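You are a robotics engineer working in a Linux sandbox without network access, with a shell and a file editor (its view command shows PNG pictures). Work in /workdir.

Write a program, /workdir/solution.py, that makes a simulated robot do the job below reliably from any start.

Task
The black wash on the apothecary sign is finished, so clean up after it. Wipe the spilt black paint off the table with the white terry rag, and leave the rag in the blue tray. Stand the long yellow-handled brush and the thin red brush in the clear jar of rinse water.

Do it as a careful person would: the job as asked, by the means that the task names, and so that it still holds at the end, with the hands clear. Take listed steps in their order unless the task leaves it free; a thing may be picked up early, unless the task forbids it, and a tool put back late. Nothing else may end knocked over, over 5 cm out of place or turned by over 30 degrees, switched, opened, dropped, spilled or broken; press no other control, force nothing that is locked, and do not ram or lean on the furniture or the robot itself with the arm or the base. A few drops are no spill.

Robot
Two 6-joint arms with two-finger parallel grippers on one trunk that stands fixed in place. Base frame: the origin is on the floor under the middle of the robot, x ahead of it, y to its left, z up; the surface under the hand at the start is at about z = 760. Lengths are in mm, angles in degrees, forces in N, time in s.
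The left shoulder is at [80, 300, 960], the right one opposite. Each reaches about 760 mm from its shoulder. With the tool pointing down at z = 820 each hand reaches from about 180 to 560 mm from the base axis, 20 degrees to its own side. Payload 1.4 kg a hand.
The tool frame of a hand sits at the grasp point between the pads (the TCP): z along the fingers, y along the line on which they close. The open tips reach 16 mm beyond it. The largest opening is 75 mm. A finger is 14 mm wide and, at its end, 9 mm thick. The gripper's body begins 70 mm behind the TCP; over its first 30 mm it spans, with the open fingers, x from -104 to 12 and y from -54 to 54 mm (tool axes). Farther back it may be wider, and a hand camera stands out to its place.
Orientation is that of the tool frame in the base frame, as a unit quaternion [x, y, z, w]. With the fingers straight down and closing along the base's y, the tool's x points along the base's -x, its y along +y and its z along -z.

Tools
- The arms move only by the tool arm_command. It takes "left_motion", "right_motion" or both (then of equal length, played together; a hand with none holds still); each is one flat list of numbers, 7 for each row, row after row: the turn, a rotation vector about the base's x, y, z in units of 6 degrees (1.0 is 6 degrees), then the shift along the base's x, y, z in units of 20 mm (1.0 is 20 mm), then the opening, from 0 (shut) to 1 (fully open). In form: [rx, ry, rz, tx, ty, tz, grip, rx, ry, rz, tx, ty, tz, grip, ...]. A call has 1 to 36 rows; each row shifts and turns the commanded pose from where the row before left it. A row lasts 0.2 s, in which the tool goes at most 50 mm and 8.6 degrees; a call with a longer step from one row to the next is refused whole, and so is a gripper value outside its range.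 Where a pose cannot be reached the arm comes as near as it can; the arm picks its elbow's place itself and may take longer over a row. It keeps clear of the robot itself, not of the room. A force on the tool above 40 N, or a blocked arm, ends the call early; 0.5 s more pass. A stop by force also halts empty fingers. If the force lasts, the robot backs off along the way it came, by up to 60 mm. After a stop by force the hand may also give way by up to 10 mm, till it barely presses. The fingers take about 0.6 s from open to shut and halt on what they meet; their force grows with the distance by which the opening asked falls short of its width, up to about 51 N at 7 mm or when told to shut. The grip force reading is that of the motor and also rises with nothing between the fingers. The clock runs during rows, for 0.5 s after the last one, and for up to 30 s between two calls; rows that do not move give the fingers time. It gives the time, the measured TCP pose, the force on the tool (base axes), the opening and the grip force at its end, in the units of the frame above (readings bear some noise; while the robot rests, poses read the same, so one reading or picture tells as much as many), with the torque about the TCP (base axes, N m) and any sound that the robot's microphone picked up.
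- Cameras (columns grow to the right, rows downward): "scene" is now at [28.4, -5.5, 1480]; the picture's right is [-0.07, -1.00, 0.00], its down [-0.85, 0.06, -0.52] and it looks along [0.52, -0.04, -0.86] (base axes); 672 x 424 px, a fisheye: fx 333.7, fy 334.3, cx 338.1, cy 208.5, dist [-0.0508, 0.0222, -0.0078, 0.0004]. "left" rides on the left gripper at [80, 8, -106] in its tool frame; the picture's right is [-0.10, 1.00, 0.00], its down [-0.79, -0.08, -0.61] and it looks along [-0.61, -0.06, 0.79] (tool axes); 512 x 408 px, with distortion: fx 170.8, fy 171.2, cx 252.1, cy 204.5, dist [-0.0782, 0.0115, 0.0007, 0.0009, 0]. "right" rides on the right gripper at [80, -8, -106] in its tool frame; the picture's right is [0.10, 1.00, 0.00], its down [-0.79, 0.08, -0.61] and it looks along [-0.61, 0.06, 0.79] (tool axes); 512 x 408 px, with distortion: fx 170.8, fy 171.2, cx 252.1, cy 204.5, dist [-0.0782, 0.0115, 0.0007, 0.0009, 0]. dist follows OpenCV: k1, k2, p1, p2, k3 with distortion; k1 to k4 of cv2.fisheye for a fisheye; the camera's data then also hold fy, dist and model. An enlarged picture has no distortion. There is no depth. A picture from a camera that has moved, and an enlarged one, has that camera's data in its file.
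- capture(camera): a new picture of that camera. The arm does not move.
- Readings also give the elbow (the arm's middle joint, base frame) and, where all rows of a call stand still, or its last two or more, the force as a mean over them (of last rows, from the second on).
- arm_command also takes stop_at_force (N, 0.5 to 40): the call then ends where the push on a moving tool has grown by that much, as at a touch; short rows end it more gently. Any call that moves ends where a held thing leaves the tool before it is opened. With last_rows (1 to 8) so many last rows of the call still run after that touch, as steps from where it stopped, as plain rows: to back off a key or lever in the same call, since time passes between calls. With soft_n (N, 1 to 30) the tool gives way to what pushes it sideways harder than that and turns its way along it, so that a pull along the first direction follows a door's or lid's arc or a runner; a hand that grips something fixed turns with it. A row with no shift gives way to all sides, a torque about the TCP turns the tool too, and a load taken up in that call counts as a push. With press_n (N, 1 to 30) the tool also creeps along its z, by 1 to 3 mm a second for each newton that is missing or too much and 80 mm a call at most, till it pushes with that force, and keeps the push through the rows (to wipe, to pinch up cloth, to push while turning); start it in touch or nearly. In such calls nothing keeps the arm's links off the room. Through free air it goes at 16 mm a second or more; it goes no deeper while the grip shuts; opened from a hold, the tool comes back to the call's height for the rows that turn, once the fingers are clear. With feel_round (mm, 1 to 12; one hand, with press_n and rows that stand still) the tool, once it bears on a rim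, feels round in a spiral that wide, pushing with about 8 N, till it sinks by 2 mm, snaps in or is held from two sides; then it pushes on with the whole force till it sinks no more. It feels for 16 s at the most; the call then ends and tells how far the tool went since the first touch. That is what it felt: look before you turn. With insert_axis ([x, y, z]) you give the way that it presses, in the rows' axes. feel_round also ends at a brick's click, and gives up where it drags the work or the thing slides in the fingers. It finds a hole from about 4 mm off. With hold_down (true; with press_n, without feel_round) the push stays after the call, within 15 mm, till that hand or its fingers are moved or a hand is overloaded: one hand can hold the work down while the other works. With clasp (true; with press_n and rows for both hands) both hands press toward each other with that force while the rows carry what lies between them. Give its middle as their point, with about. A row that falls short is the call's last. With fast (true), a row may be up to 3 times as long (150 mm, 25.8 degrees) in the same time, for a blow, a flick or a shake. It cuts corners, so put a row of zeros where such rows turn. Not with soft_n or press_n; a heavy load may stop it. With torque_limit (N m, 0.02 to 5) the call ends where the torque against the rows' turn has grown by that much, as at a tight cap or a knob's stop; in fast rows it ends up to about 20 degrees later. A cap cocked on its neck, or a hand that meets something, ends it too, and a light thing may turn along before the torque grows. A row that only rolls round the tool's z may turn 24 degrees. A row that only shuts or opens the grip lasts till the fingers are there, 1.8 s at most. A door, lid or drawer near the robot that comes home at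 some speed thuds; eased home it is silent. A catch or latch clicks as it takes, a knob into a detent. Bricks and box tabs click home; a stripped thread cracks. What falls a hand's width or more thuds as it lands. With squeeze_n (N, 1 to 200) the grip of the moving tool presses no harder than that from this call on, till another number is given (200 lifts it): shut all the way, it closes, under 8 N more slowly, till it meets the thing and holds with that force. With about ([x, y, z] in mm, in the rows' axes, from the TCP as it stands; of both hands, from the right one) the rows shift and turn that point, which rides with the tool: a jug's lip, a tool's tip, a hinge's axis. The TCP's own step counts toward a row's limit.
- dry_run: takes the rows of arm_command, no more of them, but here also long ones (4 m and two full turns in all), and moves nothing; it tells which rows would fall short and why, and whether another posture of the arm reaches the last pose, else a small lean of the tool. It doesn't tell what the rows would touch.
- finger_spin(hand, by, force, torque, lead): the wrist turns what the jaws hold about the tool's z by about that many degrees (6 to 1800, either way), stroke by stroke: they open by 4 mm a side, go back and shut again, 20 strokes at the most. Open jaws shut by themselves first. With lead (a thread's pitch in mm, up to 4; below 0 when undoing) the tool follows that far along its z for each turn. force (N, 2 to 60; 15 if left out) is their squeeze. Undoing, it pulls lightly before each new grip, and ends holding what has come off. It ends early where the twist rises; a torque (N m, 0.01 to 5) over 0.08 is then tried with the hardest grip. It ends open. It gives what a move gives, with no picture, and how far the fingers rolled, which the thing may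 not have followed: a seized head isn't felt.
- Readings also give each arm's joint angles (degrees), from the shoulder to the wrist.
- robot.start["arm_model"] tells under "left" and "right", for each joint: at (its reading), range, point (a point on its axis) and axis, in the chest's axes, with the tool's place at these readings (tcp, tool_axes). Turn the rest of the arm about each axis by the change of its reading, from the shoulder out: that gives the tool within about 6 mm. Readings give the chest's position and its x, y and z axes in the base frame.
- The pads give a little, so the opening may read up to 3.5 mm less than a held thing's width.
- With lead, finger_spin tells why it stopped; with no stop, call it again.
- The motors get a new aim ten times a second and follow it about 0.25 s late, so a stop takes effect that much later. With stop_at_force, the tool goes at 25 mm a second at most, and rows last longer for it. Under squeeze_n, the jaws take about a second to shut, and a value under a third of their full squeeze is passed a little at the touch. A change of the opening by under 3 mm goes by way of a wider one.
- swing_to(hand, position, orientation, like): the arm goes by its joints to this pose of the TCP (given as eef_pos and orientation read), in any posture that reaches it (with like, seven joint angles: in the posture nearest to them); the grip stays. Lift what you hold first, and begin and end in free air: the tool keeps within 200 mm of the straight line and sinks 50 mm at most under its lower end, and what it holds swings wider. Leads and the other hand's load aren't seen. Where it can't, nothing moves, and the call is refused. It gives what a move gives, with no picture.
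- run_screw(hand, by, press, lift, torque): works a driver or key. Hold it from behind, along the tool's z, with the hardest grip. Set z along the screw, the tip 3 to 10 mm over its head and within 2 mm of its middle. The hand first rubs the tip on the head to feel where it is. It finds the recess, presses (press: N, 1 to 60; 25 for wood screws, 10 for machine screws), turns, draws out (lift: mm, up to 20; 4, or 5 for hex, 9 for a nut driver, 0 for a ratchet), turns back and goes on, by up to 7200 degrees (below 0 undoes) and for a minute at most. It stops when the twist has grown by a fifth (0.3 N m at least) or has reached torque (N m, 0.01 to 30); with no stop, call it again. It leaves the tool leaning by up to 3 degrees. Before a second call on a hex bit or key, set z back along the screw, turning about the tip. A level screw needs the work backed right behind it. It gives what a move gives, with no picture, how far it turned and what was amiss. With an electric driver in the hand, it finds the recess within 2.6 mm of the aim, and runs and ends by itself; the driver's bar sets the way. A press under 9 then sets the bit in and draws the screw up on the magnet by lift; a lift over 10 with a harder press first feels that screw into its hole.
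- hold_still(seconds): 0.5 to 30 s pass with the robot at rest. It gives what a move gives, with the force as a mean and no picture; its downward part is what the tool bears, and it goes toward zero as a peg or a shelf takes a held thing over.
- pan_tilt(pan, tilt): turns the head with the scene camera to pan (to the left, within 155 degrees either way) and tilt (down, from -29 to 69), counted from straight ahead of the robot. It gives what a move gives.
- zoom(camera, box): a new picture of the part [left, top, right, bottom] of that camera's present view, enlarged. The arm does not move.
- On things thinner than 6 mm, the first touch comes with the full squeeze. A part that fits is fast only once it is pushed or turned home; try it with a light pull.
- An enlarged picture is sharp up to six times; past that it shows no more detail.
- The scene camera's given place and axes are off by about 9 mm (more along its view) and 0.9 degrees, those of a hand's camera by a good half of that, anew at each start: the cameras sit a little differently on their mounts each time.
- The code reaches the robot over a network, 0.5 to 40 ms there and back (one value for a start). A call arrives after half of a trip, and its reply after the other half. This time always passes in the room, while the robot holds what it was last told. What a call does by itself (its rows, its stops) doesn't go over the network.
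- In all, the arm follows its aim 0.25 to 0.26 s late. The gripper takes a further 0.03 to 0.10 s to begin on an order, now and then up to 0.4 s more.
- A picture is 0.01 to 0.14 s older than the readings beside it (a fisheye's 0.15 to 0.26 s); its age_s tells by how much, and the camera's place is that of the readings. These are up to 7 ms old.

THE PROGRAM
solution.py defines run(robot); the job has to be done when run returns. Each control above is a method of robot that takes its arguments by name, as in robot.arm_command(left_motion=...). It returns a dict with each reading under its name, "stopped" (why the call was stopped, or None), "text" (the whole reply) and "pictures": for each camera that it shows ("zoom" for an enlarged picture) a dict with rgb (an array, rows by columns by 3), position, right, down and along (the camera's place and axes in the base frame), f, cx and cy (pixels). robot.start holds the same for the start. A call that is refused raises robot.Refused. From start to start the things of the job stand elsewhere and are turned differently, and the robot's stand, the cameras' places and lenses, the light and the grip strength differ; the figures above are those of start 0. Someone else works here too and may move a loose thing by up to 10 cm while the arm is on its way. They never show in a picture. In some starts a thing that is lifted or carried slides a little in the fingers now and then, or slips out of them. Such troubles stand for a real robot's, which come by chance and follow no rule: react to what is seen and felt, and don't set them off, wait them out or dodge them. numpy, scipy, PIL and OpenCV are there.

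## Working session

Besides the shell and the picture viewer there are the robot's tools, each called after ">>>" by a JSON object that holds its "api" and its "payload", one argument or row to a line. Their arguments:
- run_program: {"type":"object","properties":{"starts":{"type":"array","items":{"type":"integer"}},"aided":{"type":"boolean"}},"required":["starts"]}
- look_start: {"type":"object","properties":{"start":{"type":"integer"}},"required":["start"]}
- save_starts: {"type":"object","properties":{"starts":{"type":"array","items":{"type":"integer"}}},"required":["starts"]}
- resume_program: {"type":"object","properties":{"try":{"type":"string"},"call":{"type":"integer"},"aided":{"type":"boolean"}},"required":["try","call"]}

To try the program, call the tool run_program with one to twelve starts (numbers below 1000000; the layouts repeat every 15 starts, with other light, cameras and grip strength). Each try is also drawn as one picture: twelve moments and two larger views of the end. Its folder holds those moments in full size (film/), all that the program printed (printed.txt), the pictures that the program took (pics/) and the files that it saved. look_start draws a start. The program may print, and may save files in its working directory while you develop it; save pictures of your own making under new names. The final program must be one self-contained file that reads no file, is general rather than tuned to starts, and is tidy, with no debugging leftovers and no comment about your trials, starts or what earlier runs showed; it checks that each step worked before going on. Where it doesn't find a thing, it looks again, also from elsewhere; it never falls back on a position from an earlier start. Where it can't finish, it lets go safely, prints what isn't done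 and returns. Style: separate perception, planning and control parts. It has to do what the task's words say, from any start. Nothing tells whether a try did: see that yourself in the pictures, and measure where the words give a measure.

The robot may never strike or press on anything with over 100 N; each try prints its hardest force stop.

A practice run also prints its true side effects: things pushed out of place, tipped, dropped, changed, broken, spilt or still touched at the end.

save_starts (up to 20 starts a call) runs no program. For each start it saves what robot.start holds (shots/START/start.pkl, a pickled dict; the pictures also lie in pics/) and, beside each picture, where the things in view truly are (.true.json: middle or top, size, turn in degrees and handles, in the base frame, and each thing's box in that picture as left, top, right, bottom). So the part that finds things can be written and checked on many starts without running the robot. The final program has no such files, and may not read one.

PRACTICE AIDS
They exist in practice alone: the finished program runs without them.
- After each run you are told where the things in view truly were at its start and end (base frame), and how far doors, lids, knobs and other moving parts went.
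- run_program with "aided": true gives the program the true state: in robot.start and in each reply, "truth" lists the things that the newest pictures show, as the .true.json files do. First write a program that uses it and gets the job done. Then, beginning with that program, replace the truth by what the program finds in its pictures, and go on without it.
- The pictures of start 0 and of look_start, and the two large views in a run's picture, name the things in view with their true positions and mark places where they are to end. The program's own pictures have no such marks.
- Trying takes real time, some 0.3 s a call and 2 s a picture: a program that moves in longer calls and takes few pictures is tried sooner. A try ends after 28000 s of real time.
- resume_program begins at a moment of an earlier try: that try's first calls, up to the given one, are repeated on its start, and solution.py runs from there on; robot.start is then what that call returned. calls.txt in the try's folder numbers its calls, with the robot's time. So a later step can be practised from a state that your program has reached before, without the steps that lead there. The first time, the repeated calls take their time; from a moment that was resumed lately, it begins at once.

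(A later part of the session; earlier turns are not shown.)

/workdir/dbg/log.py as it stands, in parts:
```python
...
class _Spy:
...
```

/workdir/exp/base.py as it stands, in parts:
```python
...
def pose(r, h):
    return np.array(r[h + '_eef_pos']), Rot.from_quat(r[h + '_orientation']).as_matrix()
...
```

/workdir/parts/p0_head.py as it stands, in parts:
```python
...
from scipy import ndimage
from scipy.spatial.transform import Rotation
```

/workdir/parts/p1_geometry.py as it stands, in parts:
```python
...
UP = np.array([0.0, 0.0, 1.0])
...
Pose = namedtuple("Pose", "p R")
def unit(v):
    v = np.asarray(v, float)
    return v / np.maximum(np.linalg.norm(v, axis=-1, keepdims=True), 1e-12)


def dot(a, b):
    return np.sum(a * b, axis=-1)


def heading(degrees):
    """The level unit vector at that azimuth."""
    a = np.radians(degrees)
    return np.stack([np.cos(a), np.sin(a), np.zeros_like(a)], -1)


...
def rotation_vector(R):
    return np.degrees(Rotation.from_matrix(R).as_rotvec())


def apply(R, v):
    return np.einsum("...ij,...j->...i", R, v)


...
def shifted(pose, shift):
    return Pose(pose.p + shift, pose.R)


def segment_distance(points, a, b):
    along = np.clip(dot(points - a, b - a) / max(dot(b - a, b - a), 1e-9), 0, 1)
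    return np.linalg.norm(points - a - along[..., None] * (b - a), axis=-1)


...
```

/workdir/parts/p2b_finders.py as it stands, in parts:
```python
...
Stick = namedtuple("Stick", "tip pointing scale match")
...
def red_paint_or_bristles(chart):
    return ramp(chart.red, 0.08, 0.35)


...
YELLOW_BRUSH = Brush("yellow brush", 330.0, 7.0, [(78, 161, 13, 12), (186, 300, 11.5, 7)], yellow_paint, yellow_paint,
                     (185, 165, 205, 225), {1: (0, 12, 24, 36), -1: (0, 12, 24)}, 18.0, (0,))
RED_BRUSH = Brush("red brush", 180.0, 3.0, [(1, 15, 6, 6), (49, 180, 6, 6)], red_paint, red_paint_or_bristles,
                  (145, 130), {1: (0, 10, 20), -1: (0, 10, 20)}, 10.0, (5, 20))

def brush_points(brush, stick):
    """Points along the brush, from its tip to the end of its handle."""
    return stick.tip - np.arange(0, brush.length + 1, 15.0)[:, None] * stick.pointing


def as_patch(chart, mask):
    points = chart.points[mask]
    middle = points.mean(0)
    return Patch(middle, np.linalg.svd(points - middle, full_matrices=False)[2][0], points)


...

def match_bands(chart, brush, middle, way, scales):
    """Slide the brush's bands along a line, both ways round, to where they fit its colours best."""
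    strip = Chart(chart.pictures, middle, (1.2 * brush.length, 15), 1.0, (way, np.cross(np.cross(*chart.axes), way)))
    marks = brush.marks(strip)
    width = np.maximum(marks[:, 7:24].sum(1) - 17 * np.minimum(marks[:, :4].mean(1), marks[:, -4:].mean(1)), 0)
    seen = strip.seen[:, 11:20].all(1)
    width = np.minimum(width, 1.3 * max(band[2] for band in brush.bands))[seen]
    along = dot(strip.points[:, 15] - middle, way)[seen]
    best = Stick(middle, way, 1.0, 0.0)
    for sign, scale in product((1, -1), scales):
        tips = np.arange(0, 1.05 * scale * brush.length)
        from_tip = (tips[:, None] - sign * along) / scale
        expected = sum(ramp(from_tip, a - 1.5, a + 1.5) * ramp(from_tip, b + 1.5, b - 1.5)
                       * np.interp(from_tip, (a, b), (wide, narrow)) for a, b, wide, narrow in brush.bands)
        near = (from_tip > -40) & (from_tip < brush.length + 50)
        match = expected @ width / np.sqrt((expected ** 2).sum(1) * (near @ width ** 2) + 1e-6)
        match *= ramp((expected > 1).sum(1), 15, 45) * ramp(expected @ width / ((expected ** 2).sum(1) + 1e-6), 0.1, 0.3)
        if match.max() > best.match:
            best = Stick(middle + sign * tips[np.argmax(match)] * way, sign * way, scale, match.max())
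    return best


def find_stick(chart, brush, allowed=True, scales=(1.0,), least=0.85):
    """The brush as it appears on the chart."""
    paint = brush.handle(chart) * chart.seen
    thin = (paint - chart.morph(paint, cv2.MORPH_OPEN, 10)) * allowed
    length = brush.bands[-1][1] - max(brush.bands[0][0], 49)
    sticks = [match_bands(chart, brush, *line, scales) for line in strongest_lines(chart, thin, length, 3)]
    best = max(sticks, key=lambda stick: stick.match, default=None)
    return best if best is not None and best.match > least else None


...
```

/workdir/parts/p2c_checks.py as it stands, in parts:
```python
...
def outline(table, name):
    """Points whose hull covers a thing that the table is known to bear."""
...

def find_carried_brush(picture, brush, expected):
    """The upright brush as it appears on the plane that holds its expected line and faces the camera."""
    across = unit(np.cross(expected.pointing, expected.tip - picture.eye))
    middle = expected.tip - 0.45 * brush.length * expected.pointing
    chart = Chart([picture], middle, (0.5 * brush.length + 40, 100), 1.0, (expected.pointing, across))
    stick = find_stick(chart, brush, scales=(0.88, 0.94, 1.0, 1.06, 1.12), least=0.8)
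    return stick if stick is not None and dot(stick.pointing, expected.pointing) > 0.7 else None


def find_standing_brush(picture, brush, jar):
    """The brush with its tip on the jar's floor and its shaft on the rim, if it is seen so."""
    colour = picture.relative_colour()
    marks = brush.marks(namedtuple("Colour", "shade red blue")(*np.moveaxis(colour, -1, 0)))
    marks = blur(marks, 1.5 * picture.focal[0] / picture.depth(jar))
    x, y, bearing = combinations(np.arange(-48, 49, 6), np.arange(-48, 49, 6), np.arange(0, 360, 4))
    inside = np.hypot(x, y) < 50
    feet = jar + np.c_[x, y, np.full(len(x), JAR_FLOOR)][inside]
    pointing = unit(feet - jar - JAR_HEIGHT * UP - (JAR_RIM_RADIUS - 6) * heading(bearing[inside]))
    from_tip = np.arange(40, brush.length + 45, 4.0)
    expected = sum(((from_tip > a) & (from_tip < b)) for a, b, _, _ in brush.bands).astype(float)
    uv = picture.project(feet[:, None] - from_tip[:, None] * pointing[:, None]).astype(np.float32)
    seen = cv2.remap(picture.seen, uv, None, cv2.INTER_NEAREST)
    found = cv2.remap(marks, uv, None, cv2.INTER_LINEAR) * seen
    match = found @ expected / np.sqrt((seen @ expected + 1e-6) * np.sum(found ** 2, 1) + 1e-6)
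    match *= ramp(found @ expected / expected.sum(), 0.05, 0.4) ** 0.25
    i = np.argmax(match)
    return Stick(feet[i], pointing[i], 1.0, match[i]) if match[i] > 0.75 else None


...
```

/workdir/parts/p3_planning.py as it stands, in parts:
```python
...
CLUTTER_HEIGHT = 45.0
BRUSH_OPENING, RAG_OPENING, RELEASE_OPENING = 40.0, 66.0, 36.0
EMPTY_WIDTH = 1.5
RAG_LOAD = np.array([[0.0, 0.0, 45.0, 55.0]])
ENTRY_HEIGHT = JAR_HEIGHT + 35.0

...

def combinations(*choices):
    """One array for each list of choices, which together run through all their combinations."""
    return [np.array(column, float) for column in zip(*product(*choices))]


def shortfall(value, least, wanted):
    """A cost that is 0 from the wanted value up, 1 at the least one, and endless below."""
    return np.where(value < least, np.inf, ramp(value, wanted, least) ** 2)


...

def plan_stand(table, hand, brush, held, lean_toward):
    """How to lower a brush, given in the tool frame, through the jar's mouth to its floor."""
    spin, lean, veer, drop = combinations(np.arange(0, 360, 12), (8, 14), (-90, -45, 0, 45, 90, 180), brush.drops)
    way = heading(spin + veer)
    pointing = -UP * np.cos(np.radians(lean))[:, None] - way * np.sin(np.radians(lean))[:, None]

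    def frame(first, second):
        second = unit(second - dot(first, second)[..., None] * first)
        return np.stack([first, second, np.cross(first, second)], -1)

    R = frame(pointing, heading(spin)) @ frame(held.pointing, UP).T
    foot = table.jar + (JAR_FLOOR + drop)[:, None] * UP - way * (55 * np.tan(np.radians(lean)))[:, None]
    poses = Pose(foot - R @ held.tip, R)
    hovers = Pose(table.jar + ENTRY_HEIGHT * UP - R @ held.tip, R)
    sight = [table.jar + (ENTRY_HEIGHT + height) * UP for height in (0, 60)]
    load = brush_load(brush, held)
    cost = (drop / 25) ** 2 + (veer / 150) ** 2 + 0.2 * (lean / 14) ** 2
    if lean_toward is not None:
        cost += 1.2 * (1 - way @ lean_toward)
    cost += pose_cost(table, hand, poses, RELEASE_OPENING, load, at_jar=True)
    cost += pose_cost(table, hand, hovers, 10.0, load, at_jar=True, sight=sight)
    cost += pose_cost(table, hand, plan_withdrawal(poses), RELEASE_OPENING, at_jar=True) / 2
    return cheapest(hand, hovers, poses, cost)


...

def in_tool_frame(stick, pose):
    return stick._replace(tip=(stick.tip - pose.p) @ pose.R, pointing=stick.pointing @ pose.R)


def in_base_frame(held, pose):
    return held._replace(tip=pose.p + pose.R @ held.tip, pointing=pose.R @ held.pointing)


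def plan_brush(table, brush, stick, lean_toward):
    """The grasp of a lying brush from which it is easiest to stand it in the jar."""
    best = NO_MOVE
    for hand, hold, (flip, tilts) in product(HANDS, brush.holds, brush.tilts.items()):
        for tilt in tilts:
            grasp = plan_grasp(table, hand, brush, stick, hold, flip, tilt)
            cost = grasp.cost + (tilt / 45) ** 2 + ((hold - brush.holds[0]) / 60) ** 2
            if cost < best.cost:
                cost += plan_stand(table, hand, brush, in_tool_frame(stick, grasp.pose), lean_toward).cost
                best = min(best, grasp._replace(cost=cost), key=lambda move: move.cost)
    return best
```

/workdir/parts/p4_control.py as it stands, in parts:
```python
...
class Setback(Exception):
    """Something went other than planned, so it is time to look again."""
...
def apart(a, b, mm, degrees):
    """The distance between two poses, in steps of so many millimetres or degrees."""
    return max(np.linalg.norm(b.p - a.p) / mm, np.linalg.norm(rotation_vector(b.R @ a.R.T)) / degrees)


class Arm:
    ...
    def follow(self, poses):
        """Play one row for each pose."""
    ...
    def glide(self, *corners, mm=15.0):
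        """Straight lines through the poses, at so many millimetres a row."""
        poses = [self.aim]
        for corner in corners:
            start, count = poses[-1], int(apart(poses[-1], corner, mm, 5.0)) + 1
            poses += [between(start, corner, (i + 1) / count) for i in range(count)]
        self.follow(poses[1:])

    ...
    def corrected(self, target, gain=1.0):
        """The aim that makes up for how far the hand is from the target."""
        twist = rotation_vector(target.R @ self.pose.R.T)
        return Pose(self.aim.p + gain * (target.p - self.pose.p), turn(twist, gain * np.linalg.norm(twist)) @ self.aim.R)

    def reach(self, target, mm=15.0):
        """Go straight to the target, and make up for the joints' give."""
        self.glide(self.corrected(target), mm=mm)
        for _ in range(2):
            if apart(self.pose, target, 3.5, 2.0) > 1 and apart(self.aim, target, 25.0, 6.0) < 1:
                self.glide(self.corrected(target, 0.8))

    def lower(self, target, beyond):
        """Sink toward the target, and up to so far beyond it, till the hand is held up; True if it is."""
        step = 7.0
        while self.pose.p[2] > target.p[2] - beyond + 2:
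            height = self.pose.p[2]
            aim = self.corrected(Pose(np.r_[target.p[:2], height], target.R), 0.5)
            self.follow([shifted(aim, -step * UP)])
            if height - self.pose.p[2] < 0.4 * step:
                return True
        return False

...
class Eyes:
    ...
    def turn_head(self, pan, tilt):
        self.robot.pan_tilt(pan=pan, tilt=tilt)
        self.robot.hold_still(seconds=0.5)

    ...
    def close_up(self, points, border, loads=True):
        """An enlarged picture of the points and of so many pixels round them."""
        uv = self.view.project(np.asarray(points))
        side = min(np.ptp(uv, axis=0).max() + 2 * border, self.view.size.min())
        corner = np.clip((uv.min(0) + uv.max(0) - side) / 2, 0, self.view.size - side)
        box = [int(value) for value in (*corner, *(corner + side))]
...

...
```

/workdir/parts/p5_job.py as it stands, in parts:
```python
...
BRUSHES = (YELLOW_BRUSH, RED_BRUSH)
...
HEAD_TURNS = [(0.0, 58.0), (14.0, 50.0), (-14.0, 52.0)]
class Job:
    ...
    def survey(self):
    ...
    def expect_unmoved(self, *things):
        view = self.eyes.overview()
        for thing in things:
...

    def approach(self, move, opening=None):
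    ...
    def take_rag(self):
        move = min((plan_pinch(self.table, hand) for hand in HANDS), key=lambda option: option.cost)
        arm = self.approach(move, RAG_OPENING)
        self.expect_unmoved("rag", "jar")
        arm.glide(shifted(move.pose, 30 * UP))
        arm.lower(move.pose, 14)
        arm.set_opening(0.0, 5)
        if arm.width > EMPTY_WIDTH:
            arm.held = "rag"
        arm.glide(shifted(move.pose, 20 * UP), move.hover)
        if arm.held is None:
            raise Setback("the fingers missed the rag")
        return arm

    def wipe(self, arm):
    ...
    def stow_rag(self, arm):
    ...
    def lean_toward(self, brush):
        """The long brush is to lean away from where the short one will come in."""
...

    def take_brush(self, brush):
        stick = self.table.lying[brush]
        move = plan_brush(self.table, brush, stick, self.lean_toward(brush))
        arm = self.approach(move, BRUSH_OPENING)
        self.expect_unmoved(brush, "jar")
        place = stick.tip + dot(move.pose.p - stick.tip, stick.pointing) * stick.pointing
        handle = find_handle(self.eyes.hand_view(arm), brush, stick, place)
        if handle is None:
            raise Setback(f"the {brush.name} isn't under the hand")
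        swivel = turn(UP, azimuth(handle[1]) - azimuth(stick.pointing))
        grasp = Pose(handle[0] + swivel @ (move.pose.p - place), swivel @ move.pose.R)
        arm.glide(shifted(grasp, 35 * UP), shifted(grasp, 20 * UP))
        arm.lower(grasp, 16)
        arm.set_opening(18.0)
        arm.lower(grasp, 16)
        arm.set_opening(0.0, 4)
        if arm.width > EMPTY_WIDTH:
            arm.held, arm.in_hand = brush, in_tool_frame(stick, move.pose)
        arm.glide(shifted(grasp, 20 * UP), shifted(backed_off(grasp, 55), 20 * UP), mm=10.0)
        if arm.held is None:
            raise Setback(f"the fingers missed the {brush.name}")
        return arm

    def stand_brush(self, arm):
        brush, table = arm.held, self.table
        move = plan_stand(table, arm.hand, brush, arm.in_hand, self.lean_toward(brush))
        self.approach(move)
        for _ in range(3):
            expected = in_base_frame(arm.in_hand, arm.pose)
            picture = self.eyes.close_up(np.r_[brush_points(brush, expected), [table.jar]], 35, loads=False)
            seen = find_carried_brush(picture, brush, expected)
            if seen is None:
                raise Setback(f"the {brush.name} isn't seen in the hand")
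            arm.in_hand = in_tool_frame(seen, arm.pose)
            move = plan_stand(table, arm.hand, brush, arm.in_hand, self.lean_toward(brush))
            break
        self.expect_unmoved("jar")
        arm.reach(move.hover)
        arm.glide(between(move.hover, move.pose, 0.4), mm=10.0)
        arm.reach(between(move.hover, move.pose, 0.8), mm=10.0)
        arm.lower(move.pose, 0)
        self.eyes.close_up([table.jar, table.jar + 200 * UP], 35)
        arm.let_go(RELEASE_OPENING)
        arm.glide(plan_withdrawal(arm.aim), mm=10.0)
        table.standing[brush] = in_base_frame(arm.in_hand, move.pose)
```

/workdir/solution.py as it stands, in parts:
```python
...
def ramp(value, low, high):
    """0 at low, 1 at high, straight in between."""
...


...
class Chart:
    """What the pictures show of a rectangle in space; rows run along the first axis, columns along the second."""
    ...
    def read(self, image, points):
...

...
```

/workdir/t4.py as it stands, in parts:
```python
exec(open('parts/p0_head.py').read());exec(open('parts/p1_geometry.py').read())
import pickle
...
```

View /workdir/view/a.png

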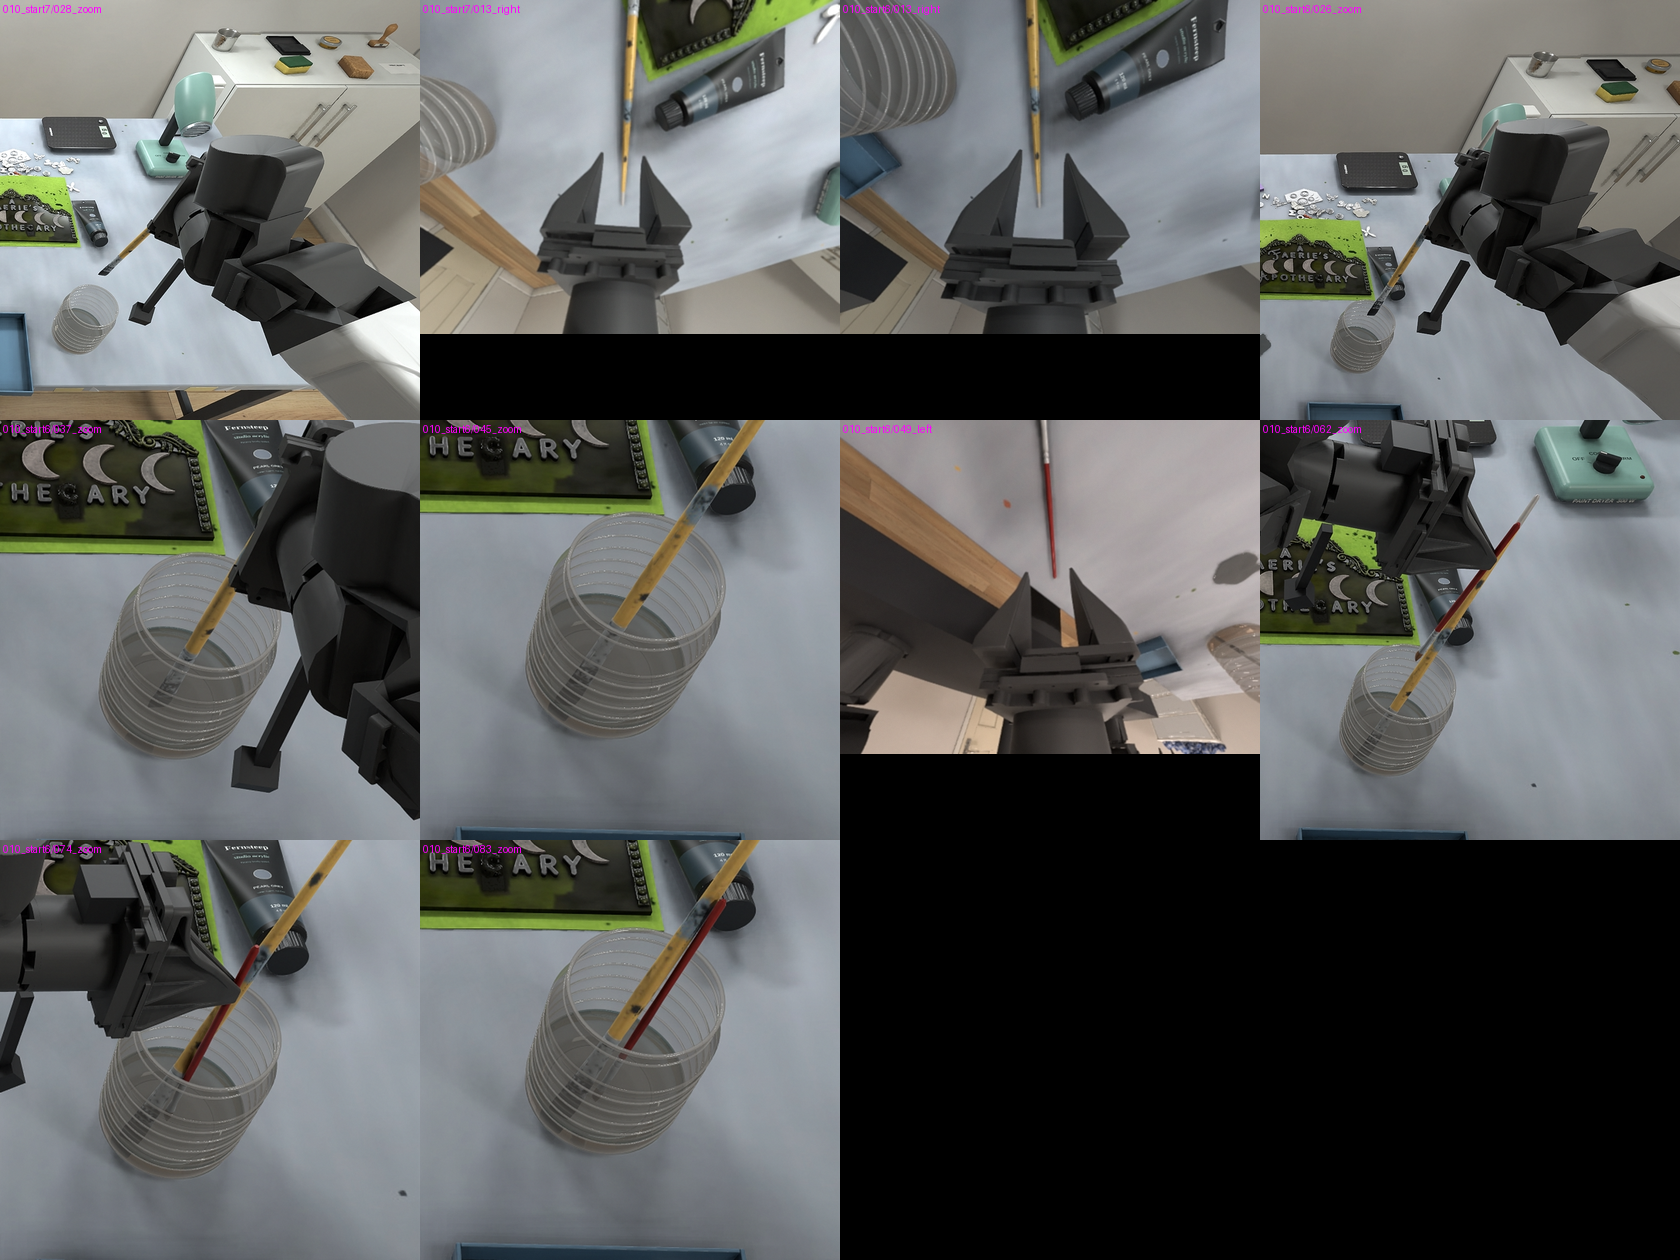

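```bash
cd /workdir && python3 - <<'EOF'
import re
def sub(path, *pairs):
    s=open(path).read()
    for a,b in pairs:
        assert a in s,(path,a)
        s=s.replace(a,b)
    open(path,'w').write(s)
open('/workdir/ed.py','w').write('''def sub(path, *pairs):
    path='/workdir/parts/'+path if '/' not in path else path
    s=open(path).read()
    for a,b in pairs:
        assert a in s,(path,a)
        s=s.replace(a,b)
    open(path,'w').write(s)
def cut(path, start, end, new):
    path='/workdir/parts/'+path if '/' not in path else path
    s=open(path).read(); a=s.index(start); b=s.index(end,a+1) if end else len(s)
    open(path,'w').write(s[:a]+new+s[b:])
''')
from ed import *
sub('p0_head.py',("from scipy.spatial","from scipy.optimize import least_squares\nfrom scipy.spatial"))
sub('p2b_finders.py',("    return ramp(chart.red, 0.08, 0.35)\n","    return ramp(chart.red, 0.08, 0.35) * ramp(chart.red + 0.8 * np.minimum(chart.blue, 0), -0.05, 0.05)\n"),
 ("(185, 165, 205, 225), {1: (0, 12, 24, 36), -1: (0, 12, 24)}, 18.0, (0,))","(175, 160, 195, 215), {1: (-12, 0, 12, 24), -1: (-12, 0, 12, 24)}, 16.0, (0, 12))"),
 ("{1: (0, 10, 20), -1: (0, 10, 20)}","{1: (-10, 0, 10, 20), -1: (-10, 0, 10, 20)}"),
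 ("        if match.max() > best.match:","        match -= 0.02 * abs(scale - 1)\n        if match.max() > best.match:"))
cut('p2c_checks.py','def find_carried_brush','def find_standing_brush','''def find_carried_brush(picture, brush, held, pose):
    """The brush in the tool frame as the picture shows it, given how it was thought to be held."""
    expected = in_base_frame(held, pose)
    across = unit(np.cross(expected.pointing, expected.tip - picture.eye))
    middle = expected.tip - 0.45 * brush.length * expected.pointing
    chart = Chart([picture], middle, (0.5 * brush.length + 60, 130), 1.0, (expected.pointing, across))
    seen = find_stick(chart, brush, scales=np.arange(0.6, 1.41, 0.025), least=0.8, pointing=expected.pointing)
    if seen is None:
        return None
    from_tip = np.array([[0.3], [0.7]]) * brush.length
    rays = unit(seen.tip - seen.scale * from_tip * seen.pointing - picture.eye)
    hold = dot(held.tip, held.pointing)

    def varied(change):
        pointing = Rotation.from_rotvec(np.radians(change[:3])).apply(held.pointing)
        tip = held.tip - hold * held.pointing + change[3:6] + (hold + change[6]) * pointing
        return Stick(tip, pointing, 1.0, seen.match)

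    # One view leaves the depth open: a brush most likely pivots about the closing line or slides lengthwise.
    def misfit(change):
        stick = in_base_frame(varied(change), pose)
        off_ray = np.cross(stick.tip - from_tip * stick.pointing - picture.eye, rays)
        return np.r_[off_ray.ravel() / 2.0, change / [3, 9, 3, 9, 9, 9, 12]]

    fit = least_squares(misfit, np.zeros(7))
    return varied(fit.x) if fit.cost < 25 else None


''')
sub('p2c_checks.py',("marks = brush.marks(namedtuple","marks = brush.handle(namedtuple"))
sub('p2b_finders.py',("def match_bands(chart, brush, middle, way, scales):\n    \"\"\"Slide the brush's bands along a line, both ways round, to where they fit its colours best.\"\"\"","def match_bands(chart, brush, middle, way, scales, pointing):\n    \"\"\"Slide the brush's bands along a line to where they fit best; both ways round unless the pointing is known.\"\"\""),
 ("product((1, -1), scales)","product((1, -1) if pointing is None else [np.sign(dot(way, pointing))], scales)"),
 ("scales=(1.0,), least=0.85):","scales=(1.0,), least=0.85, pointing=None):"),("*line, scales) for","*line, scales, pointing) for"))
s=open('parts/p3_planning.py').read()
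a=s.index('def in_tool_frame'); b=s.index('def plan_brush')
frames=s[a:b]; open('parts/p3_planning.py','w').write(s[:a]+s[b:])
sub('p2b_finders.py',("def as_patch(",frames+"def as_patch("))
s=open('parts/p3_planning.py').read()
a=s.index('def combinations'); b=s.index('def shortfall')
comb=s[a:b]; open('parts/p3_planning.py','w').write(s[:a]+s[b:])
sub('p1_geometry.py',("def segment_distance(",comb+"def segment_distance("))
sub('p3_planning.py',("JAR_HEIGHT + 35.0","JAR_HEIGHT + 50.0"),
 ("def plan_stand(table, hand, brush, held, lean_toward):","def plan_stand(table, hand, brush, held, lean_toward, now=None):"),
 ("for height in (0, 60)]","for height in (0, 50, 100)]"),
 ("    if lean_toward is not None:\n        cost += 1.2 * (1 - way @ lean_toward)\n","""    # Seen from the side, the hand hides little and any pivoting of the brush shows.
    cost += 1.2 * (heading(spin) @ unit((table.jar - table.eye) * [1, 1, 0])) ** 2
    if lean_toward is not None:
        cost += 0.8 * (1 - way @ lean_toward)
    if now is not None:
        cost += np.linalg.norm(rotation_vector(R @ now.R.T), axis=-1) / 30
"""),("(veer / 150) ** 2","(veer / 180) ** 2"),("BRUSH_OPENING, RAG_OPENING, RELEASE_OPENING = 40.0","BRUSH_OPENING, RAG_OPENING, RELEASE_OPENING = 34.0"))
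cut('p4_control.py','    def reach(','    def lower(','''    def reach(self, target, mm=15.0):
        """Go straight to the target, and make up for the joints' give, except in height."""
        self.glide(target, mm=mm)
        for _ in range(2):
            level = Pose(np.r_[target.p[:2], self.pose.p[2]], target.R)
            if apart(self.pose, level, 4.0, 2.5) > 1:
                self.glide(self.corrected(level))

''')
cut('p5_job.py','        arm.glide(shifted(grasp, 35 * UP)','        if arm.width > EMPTY_WIDTH:\n            arm.held, arm.in_hand','''        arm.glide(shifted(grasp, 35 * UP), shifted(grasp, 20 * UP))
        arm.lower(grasp, 16)
        arm.opening = 0.0
        arm.follow([shifted(arm.aim, -share * BRUSH_OPENING / 2 * abs(grasp.R[2, 1]) * UP) for share in (0.5, 1, 1, 1, 1)])
''')
cut('p5_job.py','        for _ in range(3):\n            expected','        self.expect_unmoved("jar")\n        arm.reach','''        for _ in range(3):
            held = self.look_at_hold(arm)
            if held is None:
                raise Setback(f"the {brush.name} isn't seen in the hand")
            arm.in_hand = held
            move = plan_stand(table, arm.hand, brush, held, self.lean_toward(brush), arm.pose)
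            if np.isfinite(move.cost) and apart(arm.pose, move.hover, 60.0, 20.0) < 1:
                break
            self.approach(move)
''')
sub('p5_job.py',("        self.eyes.close_up([table.jar, table.jar + 200 * UP], 35)\n","        self.look_at_hold(arm)\n"),
 ("    def stand_brush(","""    def look_at_hold(self, arm):
        points = np.r_[brush_points(arm.held, in_base_frame(arm.in_hand, arm.pose)), [self.table.jar]]
        return find_carried_brush(self.eyes.close_up(points, 30, loads=False), arm.held, arm.in_hand, arm.pose)

    def stand_brush("""))
EOF
cat > dbg/x2.py <<'EOF'
def run(robot):
    job = Job(_Spy(robot))
    job.eyes.turn_head(*HEAD_TURNS[0])
    job.survey()
    try:
        arm = job.take_rag(); job.wipe(arm); job.stow_rag(arm)
        job.survey()
        job.eyes.close_up(outline(job.table, 'tray'), 20)
    except Setback as e:
        print(e)
        if any(a.held for a in job.arms.values()): return
    for brush in BRUSHES:
        try:
            job.stand_brush(job.take_brush(brush))
        except Setback as e:
            print(e)
            if any(a.held for a in job.arms.values()): return
        job.survey()
EOF
cat parts/p*.py dbg/log.py dbg/x2.py > solution.py; python3 t12.py 1 4 7 8 13 | grep -v "pinch\|wipe\|stow" | cut -c1-150
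```

```text
1 jar [ 430. -311.  760.]
   yellow brush right cost 3.76 q [-14  66  54  69  15 104] down 17 az 106 0.3s held [210.3   0.   53.4]
     stand right cost 0.51 q [-22  -3 133  -8  56 -22] down 72 az 38 0.0s lean az -9 z 765 route 3 0.3
   red brush right cost 2.58 q [47 72 38 62  1 80] down 8 az 57 0.3s held [145.   0.  13.]
     stand right cost 1.70 q [-22   5 154 -54  47   0] down 80 az 26 0.0s lean az -21 z 785 route 3 0.3
4 jar [ 376. -239.  760.]
   yellow brush right cost 2.66 q [  5  50  79  40  22 -55] down 24 az 71 0.2s held [-178.1    0.    87.6]
     stand right cost 0.85 q [-23   9 133  29  66 108] down 66 az 64 0.0s lean az -30 z 765 route 3 0.3
   red brush left cost 2.03 q [-40  27 122  31   0  51] down 0 az 0 0.3s held [145.  -0.  13.]
     stand left cost 2.03 q [-46  52  88 -50 -50  -8] down 90 az -96 0.0s lean az -6 z 785 route 3 0.6
7 jar [ 374. -266.  760.]
   yellow brush right cost 0.83 q [-16  62  61  55  12 102] down 12 az 62 0.4s held [190.7  -0.   49.4]
     stand right cost 0.53 q [-17 -18 151 -14  51 -17] down 72 az 38 0.0s lean az -9 z 765 route 2 0.0
   red brush left cost 2.39 q [-24  60  61  59   0  58] down 0 az 0 0.3s held [145.  -0.  13.]
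     stand left cost 2.39 q [-49  57  66 -18 -58  13] down 82 az -108 0.0s lean az -108 z 785 route 3 0.7
8 jar [ 502. -265.  760.]
   yellow brush right cost 0.81 q [-16  70  45  63  12 103] down 12 az 61 0.3s held [190.7  -0.   49.4]
     stand right cost 0.50 q [-17  17 121 -20  64 -17] down 78 az 50 0.0s lean az -42 z 765 route 3 0.4
   red brush left cost 1.97 q [-14  59  63  50  -5  28] down 10 az -42 0.1s held [142.8   0.  -12.2]
     stand left cost 1.92 q [-41  76  52 -50 -41 -17] down 100 az -83 0.0s lean az 6 z 785 route 3 0.3
13 jar [ 477. -300.  760.]
   yellow brush right cost 0.65 q [-21  65  55  59  12  98] down 12 az 62 0.3s held [190.7   0.   49.4]
     stand right cost 0.47 q [-22   9 133 -30  57 -11] down 78 az 38 0.0s lean az -54 z 765 route 3 0.3
   red brush left cost 2.40 q [-31  58  65  52   8 -54] down 10 az 24 0.2s held [142.8   0.  -12.2]
     stand left cost 2.35 q [-45  78  48 -48 -37 -16] down 100 az -83 0.0s lean az 6 z 785 route 3 0.3
```

>>> {"api": "run_program", "payload": {
  "starts": [7,13],
  "aided": true
}}

```text
start 7: the program ran to its end; ended at 118 s after 79 calls; force stops 0; side effects: rag was laid on the spill, not wiped over it; picture: runs/011_start7/film.png
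truly, at the start (base frame, mm): terry rag middle [657.0, 80.0, 769.0]; sorting tray top [326.0, -97.0, 762.0], turned 176.0 degrees; flat paint brush middle [588.0, -346.0, 767.0], turned 63.0 degrees; water jar middle [371.0, -266.0, 825.0], turned 7.0 degrees; detail brush middle [495.0, 200.0, 763.0], turned 98.0 degrees; tube cap middle [627.0, -375.0, 784.0], turned 92.0 degrees; pearl grey paint tube middle [710.0, -373.0, 773.0], turned 92.0 degrees; lamp black paint tube middle [631.0, 396.0, 773.0], turned 93.0 degrees; tube cap middle [553.0, 495.0, 784.0], turned 87.0 degrees; sorting tray middle [326.0, -97.0, 772.0], turned 179.0 degrees; apothecary sign middle [736.0, -161.0, 766.0], turned -90.0 degrees; felt sheet middle [761.0, -167.0, 761.0]; antique gold paint tube middle [636.0, 490.0, 773.0], turned 87.0 degrees; tube cap middle [543.0, 563.0, 784.0], turned 92.0 degrees; copper paint tube middle [626.0, 567.0, 773.0], turned 92.0 degrees; dragonfly middle [850.0, -351.0, 762.0], turned -89.0 degrees
truly, at the end (base frame, mm): terry rag middle [651.0, 84.0, 766.0]; sorting tray top [326.0, -97.0, 762.0], turned 176.0 degrees; flat paint brush middle [421.0, -256.0, 907.0], turned -178.0 degrees; water jar middle [375.0, -264.0, 825.0], turned 5.0 degrees; detail brush middle [384.0, -290.0, 849.0], turned 104.0 degrees
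the fingers missed the rag

start 13: the program ran to its end; ended at 171 s after 113 calls; force stops 0; side effects: none; picture: runs/011_start13/film.png
truly, at the start (base frame, mm): terry rag middle [657.0, 30.0, 769.0]; sorting tray top [323.0, -186.0, 762.0], turned 87.0 degrees; flat paint brush middle [588.0, -396.0, 767.0], turned 63.0 degrees; water jar middle [480.0, -310.0, 825.0], turned -90.0 degrees; detail brush middle [426.0, 15.0, 763.0], turned -157.0 degrees; sorting tray middle [323.0, -186.0, 772.0], turned 90.0 degrees; tube cap middle [548.0, 342.0, 784.0], turned 93.0 degrees; lamp black paint tube middle [631.0, 346.0, 773.0], turned 93.0 degrees; tube cap middle [627.0, -425.0, 784.0], turned 92.0 degrees; tube cap middle [543.0, 513.0, 784.0], turned 92.0 degrees; antique gold paint tube middle [636.0, 440.0, 773.0], turned 87.0 degrees; copper paint tube middle [626.0, 517.0, 773.0], turned 92.0 degrees; pearl grey paint tube middle [710.0, -423.0, 773.0], turned 92.0 degrees; tube cap middle [548.0, 600.0, 784.0], turned 90.0 degrees; apothecary sign middle [736.0, -211.0, 766.0], turned -90.0 degrees; olive green paint tube middle [631.0, 600.0, 773.0], turned 90.0 degrees
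truly, at the end (base frame, mm): terry rag middle [327.0, -166.0, 779.0]; sorting tray top [323.0, -186.0, 762.0], turned 86.0 degrees; flat paint brush middle [526.0, -318.0, 906.0], turned 177.0 degrees; water jar middle [480.0, -309.0, 825.0], turned -89.0 degrees; detail brush middle [505.0, -304.0, 850.0], turned -173.0 degrees
```

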